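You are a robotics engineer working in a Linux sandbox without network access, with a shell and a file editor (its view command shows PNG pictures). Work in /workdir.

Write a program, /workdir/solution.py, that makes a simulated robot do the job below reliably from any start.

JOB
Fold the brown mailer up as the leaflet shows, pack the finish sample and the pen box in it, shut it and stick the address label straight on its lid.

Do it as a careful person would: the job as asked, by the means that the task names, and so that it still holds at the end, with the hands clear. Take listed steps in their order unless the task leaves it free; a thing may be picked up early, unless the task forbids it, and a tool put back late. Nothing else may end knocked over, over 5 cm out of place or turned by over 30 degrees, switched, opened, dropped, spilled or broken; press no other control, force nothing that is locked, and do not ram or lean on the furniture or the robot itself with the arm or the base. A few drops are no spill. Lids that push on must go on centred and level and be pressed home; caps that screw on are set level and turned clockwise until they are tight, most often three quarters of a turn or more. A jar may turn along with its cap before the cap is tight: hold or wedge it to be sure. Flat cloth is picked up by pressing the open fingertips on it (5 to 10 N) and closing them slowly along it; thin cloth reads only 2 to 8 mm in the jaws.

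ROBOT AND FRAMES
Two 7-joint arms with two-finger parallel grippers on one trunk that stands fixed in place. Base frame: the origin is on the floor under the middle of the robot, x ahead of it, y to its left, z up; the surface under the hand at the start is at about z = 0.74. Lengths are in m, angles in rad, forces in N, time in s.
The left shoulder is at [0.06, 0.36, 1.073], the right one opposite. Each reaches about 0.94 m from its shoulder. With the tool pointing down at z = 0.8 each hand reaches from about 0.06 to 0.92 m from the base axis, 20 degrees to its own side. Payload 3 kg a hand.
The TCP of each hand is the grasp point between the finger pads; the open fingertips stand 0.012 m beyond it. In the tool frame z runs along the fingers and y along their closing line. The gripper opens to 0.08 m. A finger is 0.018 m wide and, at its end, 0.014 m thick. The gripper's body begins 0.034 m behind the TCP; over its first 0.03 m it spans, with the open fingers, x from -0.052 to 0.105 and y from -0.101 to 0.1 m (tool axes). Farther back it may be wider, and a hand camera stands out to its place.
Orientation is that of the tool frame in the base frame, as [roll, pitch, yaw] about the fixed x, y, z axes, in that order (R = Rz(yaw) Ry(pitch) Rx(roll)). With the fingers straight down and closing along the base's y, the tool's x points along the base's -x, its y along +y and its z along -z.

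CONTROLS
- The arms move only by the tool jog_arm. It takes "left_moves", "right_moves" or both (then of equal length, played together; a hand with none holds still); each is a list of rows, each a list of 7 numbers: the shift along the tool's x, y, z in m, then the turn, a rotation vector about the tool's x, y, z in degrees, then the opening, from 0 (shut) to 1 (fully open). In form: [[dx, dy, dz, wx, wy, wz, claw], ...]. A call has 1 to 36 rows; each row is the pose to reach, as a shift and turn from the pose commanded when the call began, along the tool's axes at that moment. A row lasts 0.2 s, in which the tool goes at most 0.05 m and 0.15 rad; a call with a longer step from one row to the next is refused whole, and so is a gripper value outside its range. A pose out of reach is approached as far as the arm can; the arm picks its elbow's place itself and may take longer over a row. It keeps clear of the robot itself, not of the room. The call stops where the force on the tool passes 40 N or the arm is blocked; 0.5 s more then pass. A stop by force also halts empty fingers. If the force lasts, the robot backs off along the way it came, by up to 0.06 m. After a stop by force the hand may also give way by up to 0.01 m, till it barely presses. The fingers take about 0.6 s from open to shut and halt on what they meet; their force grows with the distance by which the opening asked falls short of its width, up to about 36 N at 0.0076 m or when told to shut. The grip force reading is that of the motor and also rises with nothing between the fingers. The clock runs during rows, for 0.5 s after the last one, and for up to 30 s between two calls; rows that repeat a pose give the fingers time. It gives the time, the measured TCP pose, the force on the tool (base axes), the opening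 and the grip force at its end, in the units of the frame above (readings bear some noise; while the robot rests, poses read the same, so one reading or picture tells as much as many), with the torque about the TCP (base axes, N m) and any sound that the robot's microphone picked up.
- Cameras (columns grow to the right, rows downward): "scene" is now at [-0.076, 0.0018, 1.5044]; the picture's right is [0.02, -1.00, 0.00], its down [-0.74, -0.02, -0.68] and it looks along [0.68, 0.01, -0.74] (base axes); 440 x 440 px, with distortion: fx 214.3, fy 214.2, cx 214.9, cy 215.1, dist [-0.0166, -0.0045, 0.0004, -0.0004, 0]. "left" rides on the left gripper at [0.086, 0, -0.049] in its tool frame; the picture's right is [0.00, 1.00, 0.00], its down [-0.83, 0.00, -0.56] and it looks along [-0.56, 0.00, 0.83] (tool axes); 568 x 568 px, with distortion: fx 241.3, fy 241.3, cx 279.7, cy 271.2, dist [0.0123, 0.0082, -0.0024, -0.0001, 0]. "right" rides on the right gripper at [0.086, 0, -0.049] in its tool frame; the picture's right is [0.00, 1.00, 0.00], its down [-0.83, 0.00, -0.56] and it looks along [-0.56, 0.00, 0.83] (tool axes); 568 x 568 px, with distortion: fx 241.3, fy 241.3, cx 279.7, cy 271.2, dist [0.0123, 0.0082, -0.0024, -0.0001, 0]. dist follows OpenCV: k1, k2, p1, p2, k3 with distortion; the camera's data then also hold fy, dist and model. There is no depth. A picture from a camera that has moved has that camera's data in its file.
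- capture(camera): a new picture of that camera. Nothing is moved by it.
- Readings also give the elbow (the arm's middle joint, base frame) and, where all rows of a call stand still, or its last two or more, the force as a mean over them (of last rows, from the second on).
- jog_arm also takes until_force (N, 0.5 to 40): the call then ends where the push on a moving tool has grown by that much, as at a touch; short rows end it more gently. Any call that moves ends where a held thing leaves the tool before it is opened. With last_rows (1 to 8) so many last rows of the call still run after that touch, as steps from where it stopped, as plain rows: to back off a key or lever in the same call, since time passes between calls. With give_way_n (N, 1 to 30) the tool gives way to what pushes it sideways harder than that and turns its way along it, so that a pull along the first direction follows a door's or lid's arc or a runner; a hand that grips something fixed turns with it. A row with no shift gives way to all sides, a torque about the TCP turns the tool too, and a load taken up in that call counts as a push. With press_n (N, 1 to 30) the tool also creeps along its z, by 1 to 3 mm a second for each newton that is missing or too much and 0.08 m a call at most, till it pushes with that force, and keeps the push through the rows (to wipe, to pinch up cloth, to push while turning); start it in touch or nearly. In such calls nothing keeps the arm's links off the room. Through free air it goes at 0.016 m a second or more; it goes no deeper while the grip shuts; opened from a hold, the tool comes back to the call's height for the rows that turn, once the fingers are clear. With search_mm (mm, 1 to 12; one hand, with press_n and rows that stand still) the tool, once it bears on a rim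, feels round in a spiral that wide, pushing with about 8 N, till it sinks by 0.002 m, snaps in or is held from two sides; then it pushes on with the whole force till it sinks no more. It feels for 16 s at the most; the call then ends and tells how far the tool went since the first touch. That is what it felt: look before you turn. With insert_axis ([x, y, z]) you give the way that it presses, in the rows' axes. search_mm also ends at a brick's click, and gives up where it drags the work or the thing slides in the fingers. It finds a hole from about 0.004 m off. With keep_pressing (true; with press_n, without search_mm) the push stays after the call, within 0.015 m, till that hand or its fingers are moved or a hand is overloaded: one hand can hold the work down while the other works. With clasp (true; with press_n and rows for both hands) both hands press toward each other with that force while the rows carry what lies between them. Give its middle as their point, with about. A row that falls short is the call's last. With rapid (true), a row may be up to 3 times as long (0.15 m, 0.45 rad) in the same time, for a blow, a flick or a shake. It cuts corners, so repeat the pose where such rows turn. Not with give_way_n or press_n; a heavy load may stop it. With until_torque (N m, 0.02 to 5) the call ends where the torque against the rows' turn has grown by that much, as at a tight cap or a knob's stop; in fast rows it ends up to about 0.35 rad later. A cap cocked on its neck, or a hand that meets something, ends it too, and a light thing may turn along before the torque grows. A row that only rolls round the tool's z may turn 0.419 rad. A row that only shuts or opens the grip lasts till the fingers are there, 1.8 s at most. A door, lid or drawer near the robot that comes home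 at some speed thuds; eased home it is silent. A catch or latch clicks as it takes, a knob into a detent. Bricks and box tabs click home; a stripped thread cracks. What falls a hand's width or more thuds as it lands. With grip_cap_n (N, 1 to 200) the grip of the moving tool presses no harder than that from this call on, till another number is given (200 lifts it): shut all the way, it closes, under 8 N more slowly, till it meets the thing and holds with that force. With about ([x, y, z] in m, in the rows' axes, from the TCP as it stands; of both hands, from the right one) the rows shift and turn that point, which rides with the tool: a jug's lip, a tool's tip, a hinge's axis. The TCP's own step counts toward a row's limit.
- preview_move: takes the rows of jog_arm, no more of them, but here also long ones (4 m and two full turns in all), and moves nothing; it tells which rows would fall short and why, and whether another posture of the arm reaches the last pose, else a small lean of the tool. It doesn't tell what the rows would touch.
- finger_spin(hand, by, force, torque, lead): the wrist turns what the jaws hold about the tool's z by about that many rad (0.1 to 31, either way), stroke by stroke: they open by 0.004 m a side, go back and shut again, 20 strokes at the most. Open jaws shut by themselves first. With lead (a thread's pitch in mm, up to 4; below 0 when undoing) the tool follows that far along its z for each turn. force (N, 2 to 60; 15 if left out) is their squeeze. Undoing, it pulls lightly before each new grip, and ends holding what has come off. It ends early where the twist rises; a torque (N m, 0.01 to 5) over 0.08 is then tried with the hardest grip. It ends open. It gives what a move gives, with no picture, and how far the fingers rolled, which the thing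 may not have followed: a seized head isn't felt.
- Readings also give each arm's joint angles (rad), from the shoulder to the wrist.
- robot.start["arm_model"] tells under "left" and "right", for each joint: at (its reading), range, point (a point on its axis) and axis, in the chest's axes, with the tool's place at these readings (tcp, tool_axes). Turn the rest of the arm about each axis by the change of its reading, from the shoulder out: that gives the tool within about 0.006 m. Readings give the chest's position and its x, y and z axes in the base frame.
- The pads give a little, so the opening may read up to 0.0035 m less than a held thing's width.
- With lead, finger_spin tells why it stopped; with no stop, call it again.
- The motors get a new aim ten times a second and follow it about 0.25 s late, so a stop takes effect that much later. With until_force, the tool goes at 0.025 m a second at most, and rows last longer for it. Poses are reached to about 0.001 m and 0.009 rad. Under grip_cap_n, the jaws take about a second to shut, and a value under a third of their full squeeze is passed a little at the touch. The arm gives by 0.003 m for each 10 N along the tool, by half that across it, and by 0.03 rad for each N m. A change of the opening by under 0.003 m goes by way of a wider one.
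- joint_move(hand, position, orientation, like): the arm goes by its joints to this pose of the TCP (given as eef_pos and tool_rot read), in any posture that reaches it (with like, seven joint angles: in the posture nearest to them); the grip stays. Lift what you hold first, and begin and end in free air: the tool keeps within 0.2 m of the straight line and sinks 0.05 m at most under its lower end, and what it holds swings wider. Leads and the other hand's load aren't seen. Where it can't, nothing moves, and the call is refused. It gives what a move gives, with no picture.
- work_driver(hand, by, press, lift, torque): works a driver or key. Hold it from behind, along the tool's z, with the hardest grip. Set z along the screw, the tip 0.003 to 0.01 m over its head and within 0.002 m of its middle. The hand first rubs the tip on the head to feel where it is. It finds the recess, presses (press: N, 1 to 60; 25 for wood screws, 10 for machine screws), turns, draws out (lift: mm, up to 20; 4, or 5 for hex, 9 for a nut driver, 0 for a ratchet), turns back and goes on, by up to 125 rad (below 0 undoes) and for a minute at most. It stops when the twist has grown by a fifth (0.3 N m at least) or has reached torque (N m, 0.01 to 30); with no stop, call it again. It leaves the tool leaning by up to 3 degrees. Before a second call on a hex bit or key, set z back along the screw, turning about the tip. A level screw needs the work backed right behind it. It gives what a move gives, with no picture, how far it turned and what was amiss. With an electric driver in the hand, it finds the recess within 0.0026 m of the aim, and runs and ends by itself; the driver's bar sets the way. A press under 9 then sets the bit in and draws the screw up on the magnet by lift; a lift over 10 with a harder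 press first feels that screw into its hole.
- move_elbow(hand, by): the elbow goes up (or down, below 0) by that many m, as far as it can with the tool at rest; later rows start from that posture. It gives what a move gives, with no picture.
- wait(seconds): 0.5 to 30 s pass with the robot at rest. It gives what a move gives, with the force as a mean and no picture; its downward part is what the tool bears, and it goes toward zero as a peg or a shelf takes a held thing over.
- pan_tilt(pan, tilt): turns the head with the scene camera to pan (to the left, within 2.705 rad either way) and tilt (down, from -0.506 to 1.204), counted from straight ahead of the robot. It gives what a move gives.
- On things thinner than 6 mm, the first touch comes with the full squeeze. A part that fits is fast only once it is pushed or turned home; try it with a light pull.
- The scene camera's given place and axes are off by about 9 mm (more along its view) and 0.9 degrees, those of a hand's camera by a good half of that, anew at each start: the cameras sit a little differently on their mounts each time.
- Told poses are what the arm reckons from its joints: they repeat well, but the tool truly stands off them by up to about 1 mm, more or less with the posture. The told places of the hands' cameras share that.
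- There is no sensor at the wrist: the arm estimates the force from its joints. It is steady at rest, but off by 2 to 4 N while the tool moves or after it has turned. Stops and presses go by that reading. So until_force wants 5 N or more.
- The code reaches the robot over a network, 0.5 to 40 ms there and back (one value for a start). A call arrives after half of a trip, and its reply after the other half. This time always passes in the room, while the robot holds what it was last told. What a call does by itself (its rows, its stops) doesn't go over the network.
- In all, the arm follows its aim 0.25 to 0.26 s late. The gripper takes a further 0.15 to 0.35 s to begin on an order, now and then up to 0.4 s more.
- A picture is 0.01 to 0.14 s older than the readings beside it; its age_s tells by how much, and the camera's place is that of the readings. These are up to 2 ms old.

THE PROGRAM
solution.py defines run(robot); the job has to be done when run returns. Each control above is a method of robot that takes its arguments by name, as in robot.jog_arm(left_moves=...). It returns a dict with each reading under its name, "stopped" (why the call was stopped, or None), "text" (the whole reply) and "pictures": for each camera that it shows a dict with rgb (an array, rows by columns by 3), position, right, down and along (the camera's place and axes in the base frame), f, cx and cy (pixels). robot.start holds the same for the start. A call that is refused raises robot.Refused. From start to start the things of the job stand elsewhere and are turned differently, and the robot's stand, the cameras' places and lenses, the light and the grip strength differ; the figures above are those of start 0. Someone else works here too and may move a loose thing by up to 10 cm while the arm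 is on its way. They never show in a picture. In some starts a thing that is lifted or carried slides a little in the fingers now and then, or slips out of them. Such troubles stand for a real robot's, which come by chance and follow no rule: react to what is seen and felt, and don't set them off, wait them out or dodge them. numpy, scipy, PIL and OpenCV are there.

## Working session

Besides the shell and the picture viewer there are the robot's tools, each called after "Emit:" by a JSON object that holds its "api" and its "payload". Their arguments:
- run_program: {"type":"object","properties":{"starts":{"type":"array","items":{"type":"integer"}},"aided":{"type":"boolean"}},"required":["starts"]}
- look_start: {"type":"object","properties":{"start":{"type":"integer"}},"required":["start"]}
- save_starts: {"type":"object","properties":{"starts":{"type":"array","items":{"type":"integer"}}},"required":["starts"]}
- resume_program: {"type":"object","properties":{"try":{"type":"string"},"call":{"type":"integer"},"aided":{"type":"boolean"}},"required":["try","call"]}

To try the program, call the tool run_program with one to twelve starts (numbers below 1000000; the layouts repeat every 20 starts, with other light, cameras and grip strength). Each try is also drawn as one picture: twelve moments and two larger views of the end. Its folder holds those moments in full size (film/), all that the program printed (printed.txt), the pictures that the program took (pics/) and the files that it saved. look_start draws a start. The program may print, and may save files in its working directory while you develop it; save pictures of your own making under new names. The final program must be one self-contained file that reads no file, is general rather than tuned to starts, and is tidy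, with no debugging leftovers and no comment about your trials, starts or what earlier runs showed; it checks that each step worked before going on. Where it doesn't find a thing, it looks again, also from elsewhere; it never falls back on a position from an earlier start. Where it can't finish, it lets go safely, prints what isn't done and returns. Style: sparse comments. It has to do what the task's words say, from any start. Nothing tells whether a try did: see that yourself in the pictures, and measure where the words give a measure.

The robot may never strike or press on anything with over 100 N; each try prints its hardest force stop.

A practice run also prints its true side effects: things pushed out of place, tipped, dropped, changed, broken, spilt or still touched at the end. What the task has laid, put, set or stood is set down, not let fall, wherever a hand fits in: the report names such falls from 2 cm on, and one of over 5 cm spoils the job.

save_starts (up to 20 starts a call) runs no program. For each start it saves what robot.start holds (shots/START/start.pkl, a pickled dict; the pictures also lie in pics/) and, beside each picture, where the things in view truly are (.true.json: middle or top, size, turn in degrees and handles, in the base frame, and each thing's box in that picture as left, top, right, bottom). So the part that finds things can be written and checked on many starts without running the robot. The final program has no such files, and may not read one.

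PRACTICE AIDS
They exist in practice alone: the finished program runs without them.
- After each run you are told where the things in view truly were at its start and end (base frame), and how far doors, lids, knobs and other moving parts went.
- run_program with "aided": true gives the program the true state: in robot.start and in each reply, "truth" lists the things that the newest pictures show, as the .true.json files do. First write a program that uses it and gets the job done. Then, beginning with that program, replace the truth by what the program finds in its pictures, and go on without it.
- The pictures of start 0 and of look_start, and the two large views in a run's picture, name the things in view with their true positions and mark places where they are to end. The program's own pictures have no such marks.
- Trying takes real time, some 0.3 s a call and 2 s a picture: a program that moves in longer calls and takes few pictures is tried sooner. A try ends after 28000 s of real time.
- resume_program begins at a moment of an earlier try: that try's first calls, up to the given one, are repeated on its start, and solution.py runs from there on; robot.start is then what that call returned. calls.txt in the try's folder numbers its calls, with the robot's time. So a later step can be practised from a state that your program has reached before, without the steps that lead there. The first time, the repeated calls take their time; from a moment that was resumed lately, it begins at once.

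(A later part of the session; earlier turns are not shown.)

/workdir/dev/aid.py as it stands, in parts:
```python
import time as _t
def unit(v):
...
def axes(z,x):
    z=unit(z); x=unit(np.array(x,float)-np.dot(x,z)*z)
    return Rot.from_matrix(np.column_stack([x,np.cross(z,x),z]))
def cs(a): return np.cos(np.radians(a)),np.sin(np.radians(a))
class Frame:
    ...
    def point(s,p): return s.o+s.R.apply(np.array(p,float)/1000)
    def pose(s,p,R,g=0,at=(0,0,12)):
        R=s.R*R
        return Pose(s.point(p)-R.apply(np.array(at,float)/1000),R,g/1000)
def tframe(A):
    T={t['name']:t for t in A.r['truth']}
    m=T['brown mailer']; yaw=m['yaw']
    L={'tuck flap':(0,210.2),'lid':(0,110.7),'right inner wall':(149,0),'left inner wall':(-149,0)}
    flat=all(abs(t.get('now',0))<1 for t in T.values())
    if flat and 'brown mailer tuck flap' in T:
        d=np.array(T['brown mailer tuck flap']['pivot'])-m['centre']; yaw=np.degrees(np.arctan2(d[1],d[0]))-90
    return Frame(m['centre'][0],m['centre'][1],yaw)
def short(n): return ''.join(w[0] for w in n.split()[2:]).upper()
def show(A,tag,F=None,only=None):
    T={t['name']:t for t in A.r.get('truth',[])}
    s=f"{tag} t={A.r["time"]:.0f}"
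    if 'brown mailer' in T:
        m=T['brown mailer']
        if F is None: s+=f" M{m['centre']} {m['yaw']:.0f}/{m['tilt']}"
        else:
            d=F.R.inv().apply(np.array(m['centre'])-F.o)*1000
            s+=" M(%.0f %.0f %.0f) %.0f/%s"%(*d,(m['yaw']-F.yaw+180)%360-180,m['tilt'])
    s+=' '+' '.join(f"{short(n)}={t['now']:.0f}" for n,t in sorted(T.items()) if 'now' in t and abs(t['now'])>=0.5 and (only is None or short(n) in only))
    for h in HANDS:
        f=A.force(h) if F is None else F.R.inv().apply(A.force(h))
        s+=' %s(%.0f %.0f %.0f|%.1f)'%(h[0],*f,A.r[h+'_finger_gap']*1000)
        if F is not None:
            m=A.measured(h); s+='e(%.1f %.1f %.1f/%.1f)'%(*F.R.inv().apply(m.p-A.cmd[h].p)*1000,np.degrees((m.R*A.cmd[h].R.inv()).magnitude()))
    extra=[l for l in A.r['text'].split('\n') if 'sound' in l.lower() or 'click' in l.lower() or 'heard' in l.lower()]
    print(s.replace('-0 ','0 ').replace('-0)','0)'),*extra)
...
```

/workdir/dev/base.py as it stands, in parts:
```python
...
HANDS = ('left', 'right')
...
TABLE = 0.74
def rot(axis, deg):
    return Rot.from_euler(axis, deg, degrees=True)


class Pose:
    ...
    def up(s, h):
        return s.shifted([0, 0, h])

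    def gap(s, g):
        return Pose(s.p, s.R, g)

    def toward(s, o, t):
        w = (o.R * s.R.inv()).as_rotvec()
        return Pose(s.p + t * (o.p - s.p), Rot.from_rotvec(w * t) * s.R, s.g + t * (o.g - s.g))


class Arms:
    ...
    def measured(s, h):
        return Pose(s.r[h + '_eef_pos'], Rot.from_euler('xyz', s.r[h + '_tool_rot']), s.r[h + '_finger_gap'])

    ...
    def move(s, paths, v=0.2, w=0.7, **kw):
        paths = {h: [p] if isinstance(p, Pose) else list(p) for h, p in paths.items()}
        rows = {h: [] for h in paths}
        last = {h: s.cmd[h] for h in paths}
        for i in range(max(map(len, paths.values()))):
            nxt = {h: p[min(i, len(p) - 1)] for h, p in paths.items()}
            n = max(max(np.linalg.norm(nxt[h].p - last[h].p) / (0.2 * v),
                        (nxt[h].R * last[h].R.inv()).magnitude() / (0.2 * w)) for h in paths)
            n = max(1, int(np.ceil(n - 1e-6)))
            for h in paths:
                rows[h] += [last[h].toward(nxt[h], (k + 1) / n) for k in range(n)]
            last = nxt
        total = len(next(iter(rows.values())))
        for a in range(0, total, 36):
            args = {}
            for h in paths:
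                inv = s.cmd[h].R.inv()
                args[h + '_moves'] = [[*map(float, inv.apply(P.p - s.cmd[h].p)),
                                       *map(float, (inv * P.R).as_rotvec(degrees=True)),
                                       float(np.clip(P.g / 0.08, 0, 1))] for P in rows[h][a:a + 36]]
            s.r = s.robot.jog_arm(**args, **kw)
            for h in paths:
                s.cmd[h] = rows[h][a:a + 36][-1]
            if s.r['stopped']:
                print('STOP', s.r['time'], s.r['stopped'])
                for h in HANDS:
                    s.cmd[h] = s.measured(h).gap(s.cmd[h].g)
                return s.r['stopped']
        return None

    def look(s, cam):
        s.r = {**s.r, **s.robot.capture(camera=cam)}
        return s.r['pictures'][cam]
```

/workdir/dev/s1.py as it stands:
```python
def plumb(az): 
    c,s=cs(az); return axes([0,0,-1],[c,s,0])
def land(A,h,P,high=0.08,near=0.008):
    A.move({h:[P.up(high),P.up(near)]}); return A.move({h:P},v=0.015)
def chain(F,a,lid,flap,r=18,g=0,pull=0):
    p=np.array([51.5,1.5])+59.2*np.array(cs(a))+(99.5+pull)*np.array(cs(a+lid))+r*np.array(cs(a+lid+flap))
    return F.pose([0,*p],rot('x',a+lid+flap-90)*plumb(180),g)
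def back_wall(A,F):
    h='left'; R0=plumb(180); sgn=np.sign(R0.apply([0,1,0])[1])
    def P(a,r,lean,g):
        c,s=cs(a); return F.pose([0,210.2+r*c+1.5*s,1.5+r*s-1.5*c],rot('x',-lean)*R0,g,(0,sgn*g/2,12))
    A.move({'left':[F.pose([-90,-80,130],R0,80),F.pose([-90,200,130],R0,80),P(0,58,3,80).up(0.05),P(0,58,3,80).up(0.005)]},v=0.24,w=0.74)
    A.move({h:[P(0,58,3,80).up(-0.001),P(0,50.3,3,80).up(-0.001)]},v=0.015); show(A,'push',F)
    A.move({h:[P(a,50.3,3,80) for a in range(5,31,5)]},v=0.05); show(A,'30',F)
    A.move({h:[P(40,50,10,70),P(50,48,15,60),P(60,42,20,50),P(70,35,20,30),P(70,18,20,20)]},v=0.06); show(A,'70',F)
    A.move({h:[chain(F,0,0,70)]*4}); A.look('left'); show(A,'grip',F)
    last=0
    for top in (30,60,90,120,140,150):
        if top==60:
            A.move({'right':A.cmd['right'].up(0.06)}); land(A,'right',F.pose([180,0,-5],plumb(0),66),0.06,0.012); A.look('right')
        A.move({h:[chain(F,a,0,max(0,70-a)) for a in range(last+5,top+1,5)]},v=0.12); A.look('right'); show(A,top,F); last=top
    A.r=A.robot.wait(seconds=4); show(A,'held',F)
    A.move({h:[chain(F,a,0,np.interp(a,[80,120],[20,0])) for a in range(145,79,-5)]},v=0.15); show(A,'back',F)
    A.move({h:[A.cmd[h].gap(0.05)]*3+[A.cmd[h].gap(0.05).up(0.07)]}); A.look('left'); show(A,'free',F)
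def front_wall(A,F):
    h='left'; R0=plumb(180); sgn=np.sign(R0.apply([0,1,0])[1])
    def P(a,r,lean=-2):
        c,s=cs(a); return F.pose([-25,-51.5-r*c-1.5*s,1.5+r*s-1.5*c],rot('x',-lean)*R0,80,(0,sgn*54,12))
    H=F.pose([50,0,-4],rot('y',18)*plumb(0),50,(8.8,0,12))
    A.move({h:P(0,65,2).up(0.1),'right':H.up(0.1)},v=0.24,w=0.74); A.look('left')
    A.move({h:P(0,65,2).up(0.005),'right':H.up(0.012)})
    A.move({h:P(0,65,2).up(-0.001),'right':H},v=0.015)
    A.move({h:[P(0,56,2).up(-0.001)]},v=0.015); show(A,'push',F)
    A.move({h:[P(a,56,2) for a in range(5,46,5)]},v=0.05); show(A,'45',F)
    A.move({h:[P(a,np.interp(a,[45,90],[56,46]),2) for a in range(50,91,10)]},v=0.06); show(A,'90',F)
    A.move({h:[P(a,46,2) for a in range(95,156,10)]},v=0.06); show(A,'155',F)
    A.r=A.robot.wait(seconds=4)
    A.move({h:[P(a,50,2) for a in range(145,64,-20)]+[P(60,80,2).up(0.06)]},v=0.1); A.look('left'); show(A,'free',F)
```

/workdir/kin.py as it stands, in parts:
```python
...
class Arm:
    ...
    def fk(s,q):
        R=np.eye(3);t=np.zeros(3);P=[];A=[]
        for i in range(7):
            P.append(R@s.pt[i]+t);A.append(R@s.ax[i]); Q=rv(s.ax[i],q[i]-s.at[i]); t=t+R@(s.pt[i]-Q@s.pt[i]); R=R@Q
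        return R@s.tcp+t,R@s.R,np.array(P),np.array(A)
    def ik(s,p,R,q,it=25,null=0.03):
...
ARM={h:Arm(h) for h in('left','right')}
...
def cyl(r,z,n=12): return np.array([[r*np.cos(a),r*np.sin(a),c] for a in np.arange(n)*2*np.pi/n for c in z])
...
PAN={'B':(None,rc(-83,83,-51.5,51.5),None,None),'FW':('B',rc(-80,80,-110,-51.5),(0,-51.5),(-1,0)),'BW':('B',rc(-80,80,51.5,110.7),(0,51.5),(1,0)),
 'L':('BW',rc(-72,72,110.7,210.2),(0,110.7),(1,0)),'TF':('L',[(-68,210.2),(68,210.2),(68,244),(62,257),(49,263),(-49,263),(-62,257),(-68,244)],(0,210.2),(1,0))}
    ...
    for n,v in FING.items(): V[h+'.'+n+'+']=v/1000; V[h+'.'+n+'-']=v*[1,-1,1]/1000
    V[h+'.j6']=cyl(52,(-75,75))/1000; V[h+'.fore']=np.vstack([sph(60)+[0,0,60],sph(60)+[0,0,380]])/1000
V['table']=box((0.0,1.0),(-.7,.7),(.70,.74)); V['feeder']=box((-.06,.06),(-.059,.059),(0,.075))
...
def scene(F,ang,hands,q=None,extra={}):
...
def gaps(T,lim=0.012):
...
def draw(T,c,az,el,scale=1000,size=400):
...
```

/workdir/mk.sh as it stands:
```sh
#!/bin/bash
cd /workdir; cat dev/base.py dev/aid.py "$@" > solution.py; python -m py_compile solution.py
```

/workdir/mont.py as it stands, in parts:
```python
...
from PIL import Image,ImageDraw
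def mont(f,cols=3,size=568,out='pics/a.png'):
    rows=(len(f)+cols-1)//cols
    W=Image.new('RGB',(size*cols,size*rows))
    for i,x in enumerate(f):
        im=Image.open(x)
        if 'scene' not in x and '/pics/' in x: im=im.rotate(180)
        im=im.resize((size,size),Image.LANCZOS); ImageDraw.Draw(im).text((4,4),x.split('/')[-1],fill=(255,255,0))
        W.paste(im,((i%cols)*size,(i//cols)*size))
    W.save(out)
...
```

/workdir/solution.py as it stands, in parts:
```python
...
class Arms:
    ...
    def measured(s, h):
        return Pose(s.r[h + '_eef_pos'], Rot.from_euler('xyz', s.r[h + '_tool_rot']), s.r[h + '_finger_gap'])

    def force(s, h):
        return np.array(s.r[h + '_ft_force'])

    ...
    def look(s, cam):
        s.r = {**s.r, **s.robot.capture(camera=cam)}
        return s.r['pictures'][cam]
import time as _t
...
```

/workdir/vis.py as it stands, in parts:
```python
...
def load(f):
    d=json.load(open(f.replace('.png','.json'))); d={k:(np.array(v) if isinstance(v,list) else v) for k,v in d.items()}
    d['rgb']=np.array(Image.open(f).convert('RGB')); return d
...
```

View /workdir/runs/013_start4/film.png

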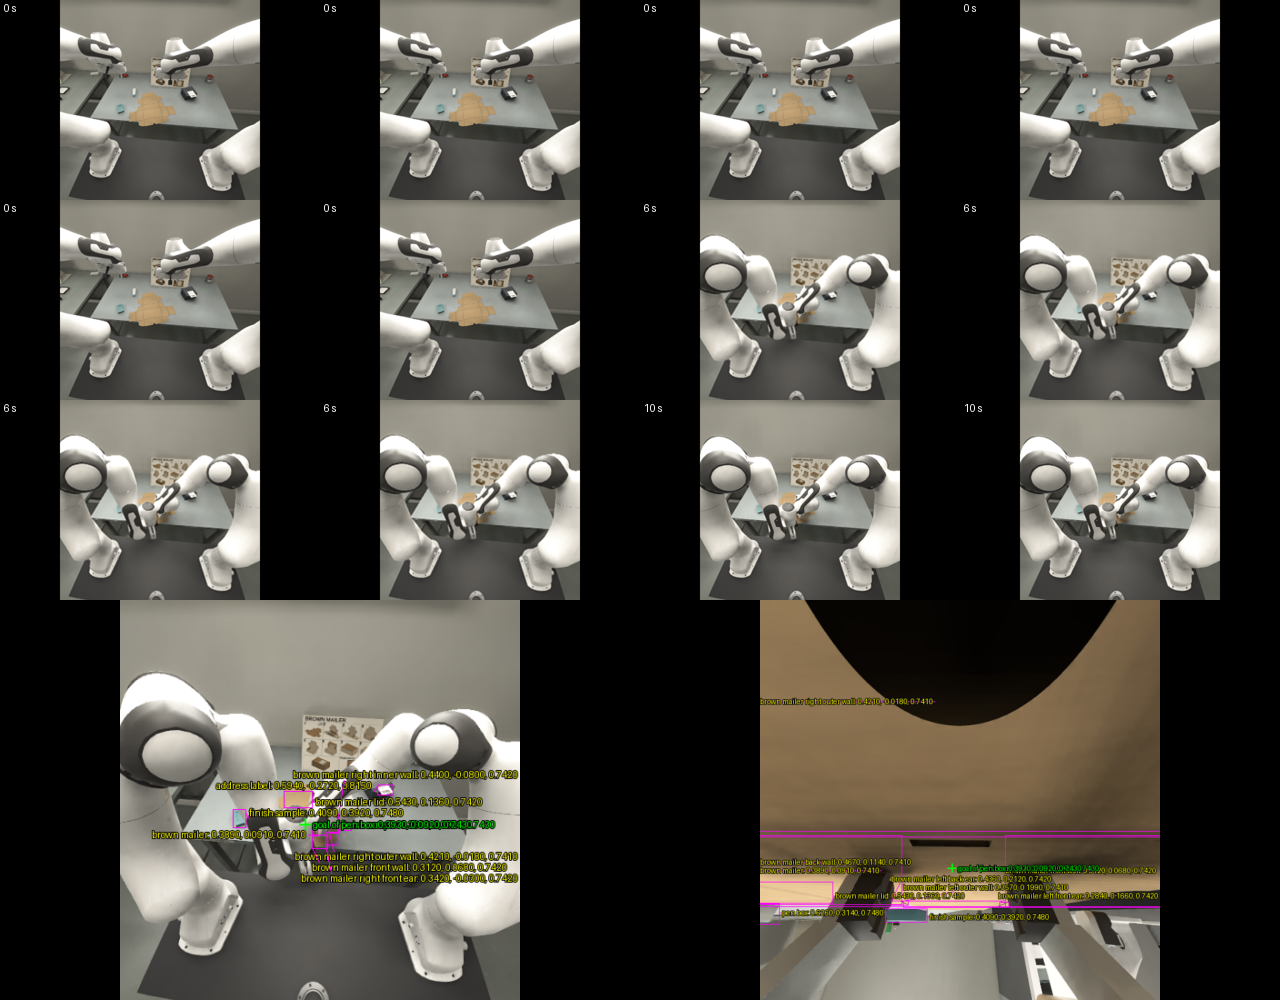

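```bash
cd /workdir && python - <<'E'
s=open('dev/base.py').read()
s=s.replace("""            if s.r['stopped']:
""","""            for h in paths:
                short = [v for k, v in s.r.items() if k.startswith(h + ' hand out of reach')]
                if short:
                    print('SHORT', h, s.r['time'], short)
                    s.cmd[h] = s.measured(h).gap(s.cmd[h].g)
            if s.r['stopped']:
""").replace("print('STOP', s.r['time'], s.r['stopped'])","print('STOP', s.r['time'], s.r['stopped'][:85])")
open('dev/base.py','w').write(s)
s=open('kin.py').read()
s=s.replace("cyl(52,(-75,75))","cyl(50,(-45,125))")
open('kin.py','w').write(s)
s=open('dev/s1.py').read()
i=s.index('def front_wall')
s=s[:i]+'''def front_wall(A,F):
    h='right'; R0=plumb(0); sgn=np.sign(R0.apply([0,1,0])[1])
    def P(a,r,lean=2):
        c,s=cs(a); return F.pose([25,-51.5-r*c-1.5*s,1.5+r*s-1.5*c],rot('x',-lean)*R0,80,(0,sgn*54,12))
    H=F.pose([-50,0,-4],rot('y',-15)*plumb(180),50,(8.8,0,12))
    A.move({h:P(0,65).up(0.1),'left':H.up(0.1)},v=0.24,w=0.74); A.look(h)
    A.move({h:P(0,65).up(0.005),'left':H.up(0.012)})
    A.move({h:P(0,65).up(-0.001),'left':H},v=0.015)
    A.move({h:[P(0,56).up(-0.001)]},v=0.015); show(A,'push',F)
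    A.move({h:[P(a,56) for a in range(5,46,5)]},v=0.05); show(A,'45',F)
    A.move({h:[P(a,np.interp(a,[45,90],[56,46])) for a in range(50,91,10)]},v=0.06); show(A,'90',F)
    A.move({h:[P(a,46) for a in range(95,156,10)]},v=0.06); show(A,'155',F)
    A.r=A.robot.wait(seconds=4)
    A.move({h:[P(a,50) for a in range(145,64,-20)]+[P(60,80).up(0.06)]},v=0.1); A.look(h); show(A,'free',F)
    A.move({'left':H.up(0.12)})
'''
s=s.replace("""    A.move({'left':[F.pose([-90,-80,130],R0,80),F.pose([-90,200,130],R0,80),P(0,58,3,80).up(0.05),P(0,58,3,80).up(0.005)]},v=0.24,w=0.74)
""","""    H=F.pose([30,70,-4],rot('y',15)*plumb(0),50,(8.8,0,12))
    A.move({h:P(0,58,3,80).up(0.1),'right':H.up(0.1)},v=0.24,w=0.74); A.look(h)
    A.move({h:P(0,58,3,80).up(0.005),'right':H.up(0.012)})
    A.move({h:P(0,58,3,80).up(-0.001),'right':H},v=0.015)
""").replace("F.pose([0,210.2+r","F.pose([-35,210.2+r").replace("    A.move({h:[chain(F,0,0,70)]*4})","    A.move({'right':[H.up(0.1),F.pose([180,0,100],plumb(0),66)]}); land(A,'right',F.pose([180,0,-5],plumb(0),66),0.06,0.012)\n    A.move({h:[chain(F,0,0,70,g=20)]+[chain(F,0,0,70)]*4},v=0.05)").replace("""        if top==60:
            A.move({'right':A.cmd['right'].up(0.06)}); land(A,'right',F.pose([180,0,-5],plumb(0),66),0.06,0.012); A.look('right')
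""","").replace("P(70,35,20,30),P(70,18,20,20)]","P(70,35,20,50),P(95,35,20,60),P(30,60,20,80),P(30,60,20,80).up(0.03)]").replace("[chain(F,0,0,70,g=20)]+[chain(F,0,0,70)]*4","[chain(F,0,0,70,55,g=70),chain(F,0,0,70,g=70)]+[chain(F,0,0,70)]*4")
open('dev/s1.py','w').write(s)
E
cat > dev/e3.py <<'E'
def run(robot):
    A=Arms(robot); F=tframe(A)
    front_wall(A,F); back_wall(A,F)
E
./mk.sh dev/s1.py dev/e3.py
```

```text
(no output)
```

Emit:
{"api": "run_program", "payload": {"starts": [4], "aided": true}}

```text
start 4: the program ran to its end; ended at 66 s after 40 calls; force stops 0; side effects: parcel right inner is still touched; picture: runs/016_start4/film.png
truly, at the start (base frame, m): brown mailer middle [0.389, 0.091, 0.741], turned -73.0 degrees; finish sample middle [0.409, 0.392, 0.748], turned -152.0 degrees; brown mailer inside top [0.393, 0.092, 0.743], turned -73.0 degrees; pen box middle [0.626, 0.314, 0.748], turned 13.0 degrees; address label middle [0.594, -0.272, 0.815], turned -68.0 degrees; brown mailer right back ear middle [0.495, 0.015, 0.741], turned to 0.0 degrees (shut 90.0, open 0.0); brown mailer right wall top middle [0.431, -0.049, 0.741], turned to -0.0 degrees (shut 90.0, open 0.0); brown mailer right inner wall middle [0.44, -0.08, 0.741], turned to -0.0 degrees (shut 90.0, open 0.0); brown mailer right outer wall middle [0.421, -0.018, 0.741], turned to -0.0 degrees (shut 90.0, open 0.0); brown mailer right lid wing middle [0.57, 0.047, 0.741], turned to 0.0 degrees (shut 90.0, open 0.0); brown mailer right front ear middle [0.342, -0.03, 0.741], turned to -0.0 degrees (shut 90.0, open 0.0); brown mailer back wall middle [0.467, 0.114, 0.741], turned to -0.0 degrees (shut 90.0, open 0.0); brown mailer left lid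 wing middle [0.517, 0.226, 0.741], turned to 0.0 degrees (shut 90.0, open 0.0); brown mailer lid middle [0.543, 0.136, 0.741], turned to -0.0 degrees (shut 90.0, open 0.0); brown mailer left back ear middle [0.436, 0.212, 0.741], turned to 0.0 degrees (shut 90.0, open 0.0); brown mailer front wall middle [0.312, 0.068, 0.741], turned to 0.0 degrees (shut 90.0, open 0.0)
truly, at the end (base frame, m): brown mailer middle [0.392, 0.092, 0.742], turned -72.0 degrees; finish sample middle [0.409, 0.392, 0.748], turned -152.0 degrees; brown mailer inside top [0.395, 0.093, 0.743], turned -72.0 degrees; pen box middle [0.626, 0.314, 0.748], turned 13.0 degrees; address label middle [0.594, -0.272, 0.815], turned -68.0 degrees; brown mailer right inner wall middle [0.448, -0.077, 0.741], turned to 0.3 degrees (shut 90.0, open 0.0); brown mailer right wall top middle [0.438, -0.047, 0.741], turned to -0.3 degrees (shut 90.0, open 0.0); brown mailer right outer wall middle [0.427, -0.016, 0.742], turned to -0.0 degrees (shut 90.0, open 0.0); brown mailer right front ear middle [0.35, -0.03, 0.751], turned to -0.0 degrees (shut 90.0, open 0.0); brown mailer right back ear middle [0.499, 0.019, 0.742], turned to 0.1 degrees (shut 90.0, open 0.0); brown mailer right lid wing middle [0.574, 0.053, 0.742], turned to 0.0 degrees (shut 90.0, open 0.0); brown mailer front wall middle [0.316, 0.067, 0.751], turned to 18.8 degrees (shut 90.0, open 0.0); brown mailer back wall middle [0.469, 0.117, 0.742], turned to -0.0 degrees (shut 90.0, open 0.0); brown mailer lid middle [0.544, 0.142, 0.742], turned to 0.2 degrees (shut 90.0, open 0.0); label feeder middle [0.634, -0.256, 0.777], turned -68.0 degrees; brown mailer left back ear middle [0.435, 0.214, 0.742], turned to 0.1 degrees (shut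 90.0, open 0.0)
truly, parts that move: brown mailer right back ear turns from 90 (shut) to 0 (open) degrees: 0 at the start, 0 to 0.2 on the way, 0.1 at the end; brown mailer right wall top turns from 90 (shut) to 0 (open) degrees: -0 at the start, -0.3 to -0 on the way, -0.3 at the end; brown mailer right inner wall turns from 90 (shut) to 0 (open) degrees: -0 at the start, -0 to 0.3 on the way, 0.3 at the end; brown mailer right outer wall turns from 90 (shut) to 0 (open) degrees: -0 at the start, -0 to -0 on the way, -0 at the end; brown mailer right lid wing turns from 90 (shut) to 0 (open) degrees: 0 at the start, 0 to 0 on the way, 0 at the end; brown mailer right front ear turns from 90 (shut) to 0 (open) degrees: -0 at the start, -0 to -0 on the way, -0 at the end; brown mailer back wall turns from 90 (shut) to 0 (open) degrees: -0 at the start, -0 to -0 on the way, -0 at the end; brown mailer left lid wing turns from 90 (shut) to 0 (open) degrees: 0 at the start, 0 to 0 on the way, 0 at the end
push t=12 M(0 0 1) 0/0  l(2 3 21|50.0)e(0.6 -0.8 7.0/0.2) r(-4 -11 4|79.1)e(-0.2 -3.0 0.5/0.4)
45 t=14 M(0 1 1) 0/0 FW=42 l(1 3 21|50.0)e(0.7 -0.4 7.0/0.3) r(-5 -10 1|79.4)e(0.5 -2.3 -0.4/0.5)
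90 t=15 M(0 3 1) 1/0 FW=19 l(1 4 20|50.0)e(0.4 1.0 6.8/0.4) r(-6 -4 3|80.1)e(-0.2 -0.2 0.0/0.4)
155 t=17 M(0 3 1) 1/0 FW=19 l(1 5 21|50.0)e(0.4 0.9 6.8/0.4) r(-4 -4 3|80.1)e(-0.2 0.1 0.5/0.4)
free t=24 M(0 3 1) 1/0 FW=19 l(2 6 20|50.0)e(0.5 0.6 6.8/0.3) r(-6 -2 2|80.1)e(-0.1 -0.9 -0.1/0.4)
push t=32 M(0 2 1) 1/0 FW=19 l(3 12 2|80.1)e(-0.3 4.1 1.5/0.5) r(-3 -10 20|49.7)e(-0.7 -1.3 6.9/0.6)
30 t=34 M(1 2 1) 1/0 FW=19 L=8 TF=7 l(0 16 2|80.1)e(-1.6 6.0 1.6/0.9) r(-2 -11 21|49.7)e(-1.2 -1.9 7.0/0.6)
70 t=37 M(1 2 1) 1/0 FW=19 TF=-1 l(3 1 0|80.1)e(0.4 -0.4 0.3/0.3) r(-5 -9 18|49.7)e(-1.2 -0.7 7.0/0.4)
grip t=47 M(1 2 2) 1/0 TF=0 l(2 0 2|0.0)e(1.1 0.0 0.7/0.2) r(-3 -10 25|65.5)e(-0.2 0.2 8.0/0.1)
30 t=49 M(1 2 2) 1/0 TF=0 l(1 2 1|0.0)e(-0.0 0.1 0.4/0.4) r(-3 -10 24|65.5)e(-0.1 0.3 8.0/0.1)
60 t=51 M(1 2 2) 1/0 FW=19 TF=0 l(3 1 2|0.0)e(0.1 -0.3 0.3/0.4) r(-3 -10 25|65.5)e(-0.1 0.3 8.0/0.1)
90 t=52 M(1 2 2) 1/0 FW=19 l(2 3 0|0.0)e(0.6 0.1 1.0/0.4) r(-3 -10 24|65.5)e(-0.1 0.3 8.0/0.1)
120 t=54 M(1 3 2) 1/0 FW=19 l(6 2 1|0.0)e(0.3 0.1 0.6/0.2) r(-3 -10 24|65.5)e(-0.2 0.5 8.0/0.1)
140 t=56 M(1 3 2) 1/0 FW=19 l(6 5 2|0.0)e(0.6 0.1 0.6/0.2) r(-4 -9 22|65.5)e(-0.2 0.6 8.0/0.2)
150 t=56 M(1 3 2) 1/0 FW=19 l(6 4 2|0.0)e(1.0 0.5 0.5/0.3) r(-3 -10 24|65.5)e(-0.2 0.6 8.0/0.2)
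held t=61 M(1 3 2) 1/0 FW=19 l(6 4 0|0.0)e(0.7 0.1 0.2/0.1) r(-3 -10 24|65.5)e(-0.3 0.6 8.0/0.1)
back t=64 M(1 3 2) 1/0 FW=19 l(4 2 2|0.0)e(0.8 -0.3 0.4/0.1) r(-3 -11 24|65.5)e(-0.2 0.7 8.0/0.2)
free t=66 M(0 3 2) 1/0 FW=19 l(4 2 1|49.7)e(0.4 0.5 0.6/0.2) r(-3 -10 23|65.5)e(-0.3 0.7 8.0/0.1)
```

```bash
cd /workdir && cat > dev/s1.py <<'E'
def plumb(az): 
    c,s=cs(az); return axes([0,0,-1],[c,s,0])
def land(A,goals,high=0.08,near=0.006):
    top={h:P.up(high) for h,P in goals.items()}
    A.move(top,v=0.24,w=0.74)
    A.move({h:Pose([*P.p[:2],max(P.p[2],TABLE+0.015)+near],P.R,P.g) for h,P in goals.items()}); return A.move(goals,v=0.015)
def chain(F,a,lid,flap,r=18,g=0,pull=0):
    p=np.array([51.5,1.5])+59.2*np.array(cs(a))+(99.5+pull)*np.array(cs(a+lid))+r*np.array(cs(a+lid+flap))
    return F.pose([0,*p],rot('x',a+lid+flap-90)*plumb(180),g)
def edge(F,hinge,out,R0,face):
    o=np.array([*cs(out),0]); side=np.sign(R0.apply([0,1,0])@o); up=np.array([0,0,1.])
    def P(a,r,over=0,lean=2,g=80,z=0):
        c,s=cs(a); p=np.array([*hinge,1.5+z])+(r*c+1.5*s)*o+(r*s-1.5*c)*up
        y=side*g/2 if face=='pad' else -side*(g/2+14)
        return F.pose(p,Rot.from_rotvec(np.radians(lean)*np.cross(up,o))*R0,g,(0,y,12-over))
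    return P
def pry(A,F,h,P,L,lean):
    A.move({h:P(0,L-2,0,lean,z=-1)},v=0.015); show(A,'push',F)
    A.move({h:[P(a,L-2,0,lean) for a in range(5,41,5)]},v=0.05); show(A,'40',F)
    A.move({h:[P(30,L,0,lean),P(20,L+2,0,lean),P(14,L+3,3,lean),P(14,L+3,12,lean)]},v=0.06); show(A,'rest',F)
def flap_up(A,F):
    h='left'; P=edge(F,(0,210.2),90,plumb(180),'pad'); L=52.8
    H=F.pose([60,85,-4],rot('y',15)*plumb(0),80,(8.8,0,12))
    land(A,{h:P(0,L+6,0,3,z=-1),'right':H},0.1); A.look('scene')
    pry(A,F,h,P,L,3)
    A.move({h:[P(a,L-1,12,np.interp(a,[20,50],[3,20]),np.interp(a,[20,70],[80,40])) for a in range(20,71,10)]},v=0.06); show(A,'70',F)
    A.move({h:[chain(F,0,0,70,g=8)]+[chain(F,0,0,70)]*3},v=0.05); A.look('left'); show(A,'grip',F)
    A.move({'right':H.up(0.1)})
def back_wall(A,F):
    h='left'; land(A,{'right':F.pose([180,0,-5],plumb(0),66)},0.1)
    last=0
    for top in (30,60,90,120,140,150):
        A.move({h:[chain(F,a,0,max(0,70-a)) for a in range(last+5,top+1,5)]},v=0.12); A.look('right'); show(A,top,F); last=top
    A.r=A.robot.wait(seconds=4); show(A,'held',F)
    A.move({h:[chain(F,a,0,np.interp(a,[80,120],[20,0])) for a in range(145,79,-5)]},v=0.15); show(A,'back',F)
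    A.move({h:[A.cmd[h].gap(0.05)]*3+[A.cmd[h].gap(0.05).up(0.07)]}); A.look('left'); show(A,'free',F)
def front_wall(A,F):
    h='right'; P=edge(F,(25,-51.5),-90,plumb(0),'back'); L=58.5
    H=F.pose([-50,0,-4],rot('y',-15)*plumb(180),50,(8.8,0,12))
    land(A,{h:P(0,L+6,z=-1),'left':H},0.1); A.look('left')
    pry(A,F,h,P,L,2)
    A.move({h:[P(a,L-1,12) for a in range(20,91,10)]},v=0.06); show(A,'90',F)
    A.move({h:[P(a,L-13) for a in range(95,156,10)]},v=0.06); show(A,'155',F)
    A.r=A.robot.wait(seconds=4)
    A.move({h:[P(a,L-10) for a in range(145,64,-20)]+[P(60,80).up(0.06)]},v=0.1); A.look(h); show(A,'free',F)
    A.move({'left':H.up(0.12)})
E
cat > dev/e3.py <<'E'
def run(robot):
    A=Arms(robot); F=tframe(A)
    front_wall(A,F); flap_up(A,F); back_wall(A,F)
E
sed -i "s/        if F is not None:$/        if F is not None and VERB:/; s/^import time as _t/VERB=0/" dev/aid.py
./mk.sh dev/s1.py dev/e3.py
```

```text
(no output)
```

Emit:
{"api": "run_program", "payload": {"starts": [4], "aided": true}}

```text
start 4: the program crashed; ended at 25 s after 17 calls; force stops 1, the hardest at 40 N; side effects: none; picture: runs/017_start4/film.png
truly, at the start (base frame, m): brown mailer middle [0.389, 0.091, 0.741], turned -73.0 degrees; finish sample middle [0.409, 0.392, 0.748], turned -152.0 degrees; brown mailer inside top [0.393, 0.092, 0.743], turned -73.0 degrees; pen box middle [0.626, 0.314, 0.748], turned 13.0 degrees; address label middle [0.594, -0.272, 0.815], turned -68.0 degrees; brown mailer right back ear middle [0.495, 0.015, 0.741], turned to 0.0 degrees (shut 90.0, open 0.0); brown mailer right wall top middle [0.431, -0.049, 0.741], turned to -0.0 degrees (shut 90.0, open 0.0); brown mailer right inner wall middle [0.44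, -0.08, 0.741], turned to -0.0 degrees (shut 90.0, open 0.0); brown mailer right outer wall middle [0.421, -0.018, 0.741], turned to -0.0 degrees (shut 90.0, open 0.0); brown mailer right lid wing middle [0.57, 0.047, 0.741], turned to 0.0 degrees (shut 90.0, open 0.0); brown mailer right front ear middle [0.342, -0.03, 0.741], turned to -0.0 degrees (shut 90.0, open 0.0); brown mailer back wall middle [0.467, 0.114, 0.741], turned to -0.0 degrees (shut 90.0, open 0.0); brown mailer left lid wing middle [0.517, 0.226, 0.741], turned to 0.0 degrees (shut 90.0, open 0.0); brown mailer lid middle [0.543, 0.136, 0.741], turned to -0.0 degrees (shut 90.0, open 0.0); brown mailer left back ear middle [0.436, 0.212, 0.741], turned to 0.0 degrees (shut 90.0, open 0.0); brown mailer front wall middle [0.312, 0.068, 0.741], turned to 0.0 degrees (shut 90.0, open 0.0)
truly, at the end (base frame, m): brown mailer middle [0.402, 0.099, 0.742], turned -67.0 degrees; finish sample middle [0.409, 0.392, 0.748], turned -152.0 degrees; brown mailer inside top [0.406, 0.1, 0.743], turned -67.0 degrees; pen box middle [0.626, 0.314, 0.748], turned 13.0 degrees; address label middle [0.594, -0.272, 0.815], turned -68.0 degrees; brown mailer back wall middle [0.477, 0.13, 0.742], turned to 0.1 degrees (shut 90.0, open 0.0); brown mailer front wall middle [0.331, 0.068, 0.754], turned to 25.8 degrees (shut 90.0, open 0.0); brown mailer lid middle [0.55, 0.161, 0.742], turned to -0.0 degrees (shut 90.0, open 0.0); brown mailer right front ear middle [0.371, -0.026, 0.754], turned to -0.0 degrees (shut 90.0, open 0.0); brown mailer right outer wall middle [0.446, -0.005, 0.742], turned to 0.0 degrees (shut 90.0, open 0.0); brown mailer left back ear middle [0.435, 0.224, 0.742], turned to 0.7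 degrees (shut 90.0, open 0.0); brown mailer left lid wing middle [0.514, 0.248, 0.742], turned to 0.7 degrees (shut 90.0, open 0.0); brown mailer right back ear middle [0.515, 0.036, 0.742], turned to 0.0 degrees (shut 90.0, open 0.0); brown mailer right wall top middle [0.459, -0.036, 0.742], turned to -0.0 degrees (shut 90.0, open 0.0); brown mailer right lid wing middle [0.587, 0.075, 0.742], turned to -0.0 degrees (shut 90.0, open 0.0); brown mailer tuck flap middle [0.619, 0.191, 0.742], turned to -0.0 degrees (shut 90.0, open 0.0)
truly, parts that move: brown mailer right back ear turns from 90 (shut) to 0 (open) degrees: 0 at the start, 0 to 0 on the way, 0 at the end; brown mailer right wall top turns from 90 (shut) to 0 (open) degrees: -0 at the start, -0 to -0 on the way, -0 at the end; brown mailer right inner wall turns from 90 (shut) to 0 (open) degrees: -0 at the start, -0 to -0 on the way, -0 at the end; brown mailer right outer wall turns from 90 (shut) to 0 (open) degrees: -0 at the start, -0 to 0.1 on the way, 0 at the end; brown mailer right lid wing turns from 90 (shut) to 0 (open) degrees: 0 at the start, 0 to 0 on the way, -0 at the end; brown mailer right front ear turns from 90 (shut) to 0 (open) degrees: -0 at the start, -0 to -0 on the way, -0 at the end; brown mailer back wall turns from 90 (shut) to 0 (open) degrees: -0 at the start, -0 to 0.3 on the way, 0.1 at the end; brown mailer left lid wing turns from 90 (shut) to 0 (open) degrees: 0 at the start, 0 to 0.7 on the way, 0.7 at the end
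push t=8 M(0 0 1) 0/0  l(1 0 25|50.0) r(-6 -9 3|79.4)
40 t=10 M(0 1 1) 0/0 FW=38 l(3 0 24|50.0) r(-4 -8 -2|79.4)
rest t=12 M(0 1 1) 0/0 FW=14 l(3 1 24|50.0) r(-6 -4 3|80.1)
SHORT right 13.6 ['row 6 (row 6: the arm would meet the other arm; short by 0.01 m and 0.0 rad)']
90 t=14 M(1 3 1) 1/0 FW=49 l(4 7 25|50.0) r(-4 -16 -0|78.8)
SHORT right 14.3 ['row 1 (row 1: the arm would meet the other arm; short by 0.009 m and 0.0 rad)']
155 t=14 M(1 3 1) 1/0 FW=49 l(5 7 24|50.0) r(-4 -15 -1|78.8)
SHORT right 19.6 ['row 1 (row 1: the arm would meet the other arm; short by 0.018 m and 0.0 rad)']
free t=20 M(0 3 1) 1/0 FW=49 l(4 8 26|50.0) r(-4 -14 -1|78.8)
SHORT left 20.3 ['row 2 (row 2: the arm would meet the other arm; short by 0.041 m and 0.0 rad)']
STOP 20.3 stopped in row 2 (left hand): the force on the tool passed its limit at 40 N (the rea
SHORT left 22.7 ['row 3 (row 3: joint 6, 7 at its end (1 is at the shoulder); short by 0.009 m and 0.017 rad)']
SHORT left 24.0 ['row 1 (row 1: joint 6, 7 at its end (1 is at the shoulder); short by 0.028 m and 0.035 rad)']
SHORT left 25.3 ['row 4 (row 4: joint 6, 7 at its end (1 is at the shoulder); short by 0.005 m and 0.017 rad)']
Traceback (most recent call last):
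  File "solution.py", line 179, in run
    front_wall(A,F); flap_up(A,F); back_wall(A,F)
                     ~~~~~~~^^^^^
  File "solution.py", line 154, in flap_up
    land(A,{h:P(0,L+6,0,3,z=-1),'right':H},0.1); A.look('scene')
    ~~~~^^^^^^^^^^^^^^^^^^^^^^^^^^^^^^^^^^^^^^^
  File "solution.py", line 136, in land
    A.move({h:Pose([*P.p[:2],max(P.p[2],TABLE+0.015)+near],P.R,P.g) for h,P in goals.items()}); return A.move(goals,v=0.015)
                                                                                                       ~~~~~~^^^^^^^^^^^^^^^
  File "solution.py", line 68, in move
    s.r = s.robot.jog_arm(**args, **kw)
          ~~~~~~~~~~~~~~~^^^^^^^^^^^^^^
Refused: row 1 steps farther than a row can; nothing moved
```

```bash
cd /workdir && cat > t2.py <<'E'
exec(open('dev/base.py').read());exec(open('dev/aid.py').read());exec(open('dev/s1.py').read())
from kin import *
def trk(h,q,P,n=12):
    t,R,_,_=ARM[h].fk(q); last=Pose(t,Rot.from_matrix(R))
    for k in range(n):
        X=last.toward(P,(k+1)/n); q,e=ARM[h].ik(X.p,X.R.as_matrix(),q)
    return q
S4=pickle.load(open('shots/4/start.pkl','rb')); q0={h:np.array(S4[h+'_joint angles']) for h in HANDS}
print(trk('left',q0['left'],Pose([0.2343, 0.0815, 0.8645],Rot.from_euler('xyz',[-3.108, -0.002, 1.941]))).round(2),[0.675, -0.194, 0.389, 2.939, 0.272, 0.4, -0.393])
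print(trk('right',q0['right'],Pose([0.4018, 0.0477, 0.8509],Rot.from_euler('xyz',[-3.14, 0.314, -1.278]))).round(2),[0.276, 0.353, 0.559, 2.386, 0.298, 0.311, -1.349])
out=pickle.load(open('runs/015_start4/probe.pkl','rb'))
F=Frame(0.45,0,-90); last=None
for k,j,y,z,g,why,sh,pr,Rr,pl,Rl in out:
    if k in(1,2) or j in (1,4): continue
    H={'left':Pose(pl,Rot.from_matrix(Rl),g/1000),'right':Pose(pr,Rot.from_matrix(Rr),g/1000)}
    q={h:trk(h,q0[h],H[h],6) for h in HANDS}
    T=scene(F,{},H,q)
    G={a:b for a,b in gaps(T,0.06).items() if a[1][2:] in('l6','l7','j6','fore') and a[0][2:] in('l6','l7','j6','fore')}
    a=min(G,key=G.get) if G else None
    if (k,j)!=last: print('\n',k,j,end=': '); last=(k,j)
    print(f"({y},{z}) {30-sh*1000:.0f} {G[a]:.0f}{a[0][2:4]}/{a[1][2:4]}" if a else '-',end='; ')
E
python t2.py
```

```text
[ 0.66 -0.19  0.41  2.94  0.28  0.4  -0.4 ] [0.675, -0.194, 0.389, 2.939, 0.272, 0.4, -0.393]
[ 0.49  0.32  0.36  2.37  0.48  0.34 -1.48] [0.276, 0.353, 0.559, 2.386, 0.298, 0.311, -1.349]

 0 0: (0,0) -94 -6l6/l6; (-40,0) -82 -7l6/l6; (-80,0) -94 -4l6/j6; (-130,0) -98 -12l6/j6; (60,0) -70 -5l6/l6; (0,60) -94 -6l6/l6; (0,-60) -92 -8l6/l6; (-60,60) -82 0l7/fo; 
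 0 2: (0,0) -36 -11l7/l7; (-40,0) -26 -10l7/l7; (-80,0) -22 -2l6/j6; (-130,0) -26 -13l6/j6; (60,0) -11 -7l7/l7; (0,60) -64 11l7/l6; (0,-60) -35 1l6/l7; (-60,60) -37 6l7/l6; 
 0 3: -; 
 0 5: (0,0) -4 -22l7/l7; (-40,0) 8 -19l7/l7; (-80,0) 8 2j6/j6; (-130,0) 8 -11l6/j6; (60,0) 15 -10l7/l7; (0,60) -104 72l7/l6; (0,-60) 8 -9l6/l7; (-60,60) -73 0l6/l6; 
 3 0: (0,0) -37 -10l7/l7; (-40,0) -49 -5l6/j6; (-80,0) -63 -14l6/j6; (-130,0) -67 -7l6/j6; (60,0) -15 -4l7/l7; (0,60) -30 -4l7/l6; (0,-60) -68 15l6/l7; (-60,60) -54 -16l6/j6; 
 3 2: (0,0) 19 -23l7/l7; (-80,0) 8 -13l6/j6; (-130,0) 6 -12l6/j6; (0,60) 8 1l7/l6; (0,-60) 8 1l6/l7; (-60,60) -4 -7l6/j6; 
 3 3: -; 
 3 5: (0,0) 8 7l7/l7; (-40,0) 10 14l7/l7; (-80,0) 24 8l6/j6; (0,60) -39 62j6/j6; (0,-60) 26 15l6/l7; (-60,60) -37 0l7/j6; 
```

```bash
cd /workdir && cat > fake.py <<'E'
"""offline kinematic check: python fake.py x y yaw  (uses solution.py's dry(robot,F))"""
import sys
from kin import *
G={}; exec(open('solution.py').read(),G); Pose=G['Pose']; HANDS=G['HANDS']
class Fake:
    class Refused(Exception): pass
    def __init__(s,q=None):
        s.q={h:(ARM[h].at.copy() if q is None else np.array(q[h])) for h in HANDS}; s.P={}; s.t=0; s.rows=[]; s.ang={}; s.extra={}; s.shots=[]
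        for h in HANDS:
            t,R,_,_=ARM[h].fk(s.q[h]); s.P[h]=Pose(t,Rot.from_matrix(R),0.08)
        s.start=s.read()
    def read(s):
        r={'stopped':None,'time':s.t,'text':'','pictures':{c:None for c in('left','right','scene')}}
        for h in HANDS: r.update({h+'_eef_pos':s.P[h].p,h+'_tool_rot':s.P[h].R.as_euler('xyz'),h+'_finger_gap':max(s.P[h].g,0.003),h+'_ft_force':[0,0,0],h+'_joint angles':s.q[h]})
        return r
    def jog_arm(s,**k):
        M={h:k[h+'_moves'] for h in HANDS if h+'_moves' in k}; P0=dict(s.P)
        for i in range(len(next(iter(M.values())))):
            err={}
            for h,m in M.items():
                r=m[i]; P=Pose(P0[h].p+P0[h].R.apply(r[:3]),P0[h].R*Rot.from_rotvec(r[3:6],degrees=True),r[6]*.08)
                s.q[h],err[h]=ARM[h].ik(P.p,P.R.as_matrix(),s.q[h]); s.P[h]=P
            s.rows.append((dict(s.P),dict(s.q),err)); s.t+=0.2
        s.t+=0.5; return s.read()
    def joint_move(s,hand,position,orientation,like=None):
        h=hand; R=Rot.from_euler('xyz',orientation); q0=s.q[h]; q,e=ARM[h].ik(np.array(position),R.as_matrix(),q0 if like is None else np.array(like),it=100)
        for t in np.linspace(0,1,15):
            s.q[h]=q0+t*(q-q0); p,Q,_,_=ARM[h].fk(s.q[h]); s.P[h]=Pose(p,Rot.from_matrix(Q),s.P[h].g); s.rows.append((dict(s.P),dict(s.q),{h:e}))
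        s.t+=3; return s.read()
    def wait(s,seconds): s.t+=seconds; return s.read()
    def capture(s,camera): return s.read()
def chainof(n): return [] if n is None else [n]+chainof(PAN[n][0])
def show(A,tag,F=None,**ang):
    s=A.robot; moved={n for n,a in ang.items() if a!=s.ang.get(n,0)}; s.ang.update(ang); W={}; lim={}
    if F is not None and getattr(s,'F',None) is not None and F is not s.F: moved.add('B')
    s.F=F=F or s.F
    for i,(P,q,err) in enumerate(s.rows):
        T=scene(F,s.ang,P,q,s.extra)
        for (a,b),d in gaps(T,0.006).items():
            if 'tip' in a and (b=='table' or b in PAN) and (d>-2.0 or b in moved or b in('table','B') or not any(s.ang.get(n,0) for n in chainof(b))): continue
            if b in PAN and i<len(s.rows)-1 and moved&set(chainof(b)): continue
            if d<W.get((a,b),(99,))[0]: W[a,b]=(d,i)
        for h in err:
            m=np.minimum(q[h]-ARM[h].rng[:,0],ARM[h].rng[:,1]-q[h]); j=m.argmin()
            if err[h]>1e-3: lim[h]='%s UNREACH j%d %.3f@%d'%(h,j+1,err[h],i)
            elif m[j]<0.08 and h not in lim: lim[h]='%s near j%d'%(h,j+1)
    if W or lim or '-v' in sys.argv: print(f'{tag} t={s.t:.0f} n={len(s.rows)}',*lim.values(),*[f'{a}/{b}={d:.0f}@{i}' for (a,b),(d,i) in sorted(W.items(),key=lambda k:k[1])[:6]],*([s.q[h].round(2) for h in HANDS] if '-q' in sys.argv else []))
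    if s.rows: s.shots.append((str(tag),T,F))
    s.rows=[]
G['show']=show
x,y,yaw=map(float,sys.argv[1:4]); R=Fake(); G['dry'](R,G['Frame'](x,y,yaw)); print('total',round(R.t))
if '-d' in sys.argv:
    want=sys.argv[sys.argv.index('-d')+1].split(','); ims=[]
    for tag,T,F in R.shots:
        if tag in want:
            c=F.point([0,0,70]); im=np.vstack([draw(T,c,F.yaw-90,15,800,360),draw(T,c,F.yaw,10,800,360),draw(T,c,F.yaw-90,88,800,360)]); cv2.putText(im,tag,(3,14),0,0.5,(0,0,0)); ims.append(im)
    cv2.imwrite('pics/a.png',np.hstack(ims)[...,::-1])
E
sed -i 's/^def show(A,tag,F=None,only=None):/def show(A,tag,F=None,only=None,**ang):/' dev/aid.py
python - <<'E'
s=open('/workdir/dev/s1.py').read()
s=s.replace("rot('y',-15)*plumb(180),50,(8.8,0,12)","rot('y',-40)*plumb(0),50,(-8.8,0,12)")
s=s.replace("show(A,'90',F)","show(A,'90',F,FW=90)").replace("show(A,'155',F)","show(A,'155',F,FW=155)").replace("A.look(h); show(A,'free',F)","A.look(h); show(A,'free',F,FW=88)").replace("show(A,'70',F)","show(A,'70',F,TF=70)").replace("show(A,top,F)","show(A,top,F,BW=top,TF=max(0,70-top))").replace("show(A,'back',F)","show(A,'back',F,BW=80,TF=20)")
open('/workdir/dev/s1.py','w').write(s)
E
cat > dev/e3.py <<'E'
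def run(robot): dry(robot,None)
def dry(robot,F):
    A=Arms(robot); F=F or tframe(A)
    front_wall(A,F); flap_up(A,F); back_wall(A,F)
E
./mk.sh dev/s1.py dev/e3.py; time python fake.py 0.389 0.091 -73 -q -d push,155,grip,150
```

```text
push t=7 n=24 l.sbox/LOW=6@20 [0.34 0.39 0.16 2.62 2.27 0.56 0.1 ] [ 0.88  0.44  0.13  2.57 -0.64  0.13 -0.24]
40 t=9 n=8 l.sbox/LOW=6@0 [0.34 0.39 0.16 2.62 2.27 0.56 0.1 ] [ 0.72  0.33  0.29  2.6  -0.53  0.23 -0.36]
rest t=10 n=4 l.sbox/LOW=6@0 [0.34 0.39 0.16 2.62 2.27 0.56 0.1 ] [ 0.85  0.43  0.16  2.58 -0.67  0.14 -0.21]
90 t=12 n=8 l.body/LFE=-30@7 l.body/FW=-20@7 l.fin+/FW=-1@7 l.fin+/LFE=-1@7 r.fin-/FW=5@7 l.sbox/LOW=6@0 [0.34 0.39 0.16 2.62 2.27 0.56 0.1 ] [ 0.6   0.35  0.36  2.51 -0.49  0.31 -0.46]
155 t=14 n=7 l.sbox/LFE=-12@6 l.fin+/FW=-2@6 l.body/LFE=-1@6 l.cam/r.body=0@0 l.body/FW=3@6 l.sbox/LOW=6@0 [0.34 0.39 0.16 2.62 2.27 0.56 0.1 ] [ 0.6   0.48  0.3   2.38 -0.54  0.31 -0.48]
free t=21 n=10 l.body/LFE=-30@9 l.body/FW=-20@9 l.fin+/FW=-0@9 l.fin+/LFE=-0@9 l.cam/r.body=0@3 l.sbox/LOW=6@0 [0.34 0.39 0.16 2.62 2.27 0.56 0.1 ] [ 0.47  0.02  0.63  2.65 -0.08  0.46 -0.7 ]
push t=30 n=35 l.body/r.body=-19@19 l.body/r.pilot=0@20 l.fin+/FW=2@0 l.fin-/r.body=11@20 l.pilot/r.pilot=13@21 [ 0.26  0.66  0.09  2.04 -0.05  0.49 -0.9 ] [ 0.3   0.75  0.42  2.05 -0.12  0.31 -1.14]
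40 t=32 n=8 l.sbox/r.body=11@7 l.body/r.sbox=12@7 [ 0.27  0.56  0.1   2.1  -0.04  0.53 -0.89] [ 0.3   0.75  0.42  2.05 -0.12  0.31 -1.14]
120 t=49 n=6 r.sbox/RLW=6@5 [ 0.1  -0.19  0.76  2.77 -0.91  0.45  0.41] [ 0.33  0.52  0.22  2.41 -0.46  0.25 -0.9 ]
total 60
real	0m1.708s
user	0m1.824s
sys	0m0.064s
```

```bash
cd /workdir && python - <<'E'
s=open('/workdir/dev/s1.py').read()
s=s.replace("[-50,0,-4],rot('y',-40)*plumb(0),50,(-8.8,0,12)","[-50,70,-4],rot('y',-18)*plumb(180),80,(8.8,0,12)")
s=s.replace("(25,-51.5)","(40,-51.5)")
s=s.replace("    A.move({'left':H.up(0.12)})\n","    A.move({'left':[H.up(0.06),F.pose([-90,200,100],plumb(180),80)],h:F.pose([90,-100,130],plumb(0),80)})\n")
open('/workdir/dev/s1.py','w').write(s)
E
./mk.sh dev/s1.py dev/e3.py; python fake.py 0.389 0.091 -73  -d push,155,grip,150; python fake.py 0.38 0.1 -90
```

```text
90 t=12 n=8 r.fin-/FW=5@7
155 t=14 n=7 l.fin-/FW=4@6 l.j6/r.pilot=14@3
free t=20 n=10 l.j6/r.pilot=12@1
40 t=29 n=8 l.sbox/r.body=11@7 l.body/r.sbox=12@7
120 t=46 n=6 r.sbox/RLW=6@5
total 57
90 t=12 n=8 r.fin-/FW=5@7
155 t=14 n=7 l.fin-/FW=4@6 l.j6/r.pilot=14@2
free t=20 n=10 l.j6/r.pilot=14@1
40 t=29 n=8 l.sbox/r.body=11@7 l.body/r.sbox=12@7
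120 t=45 n=6 r.sbox/RLW=6@5
total 56
```

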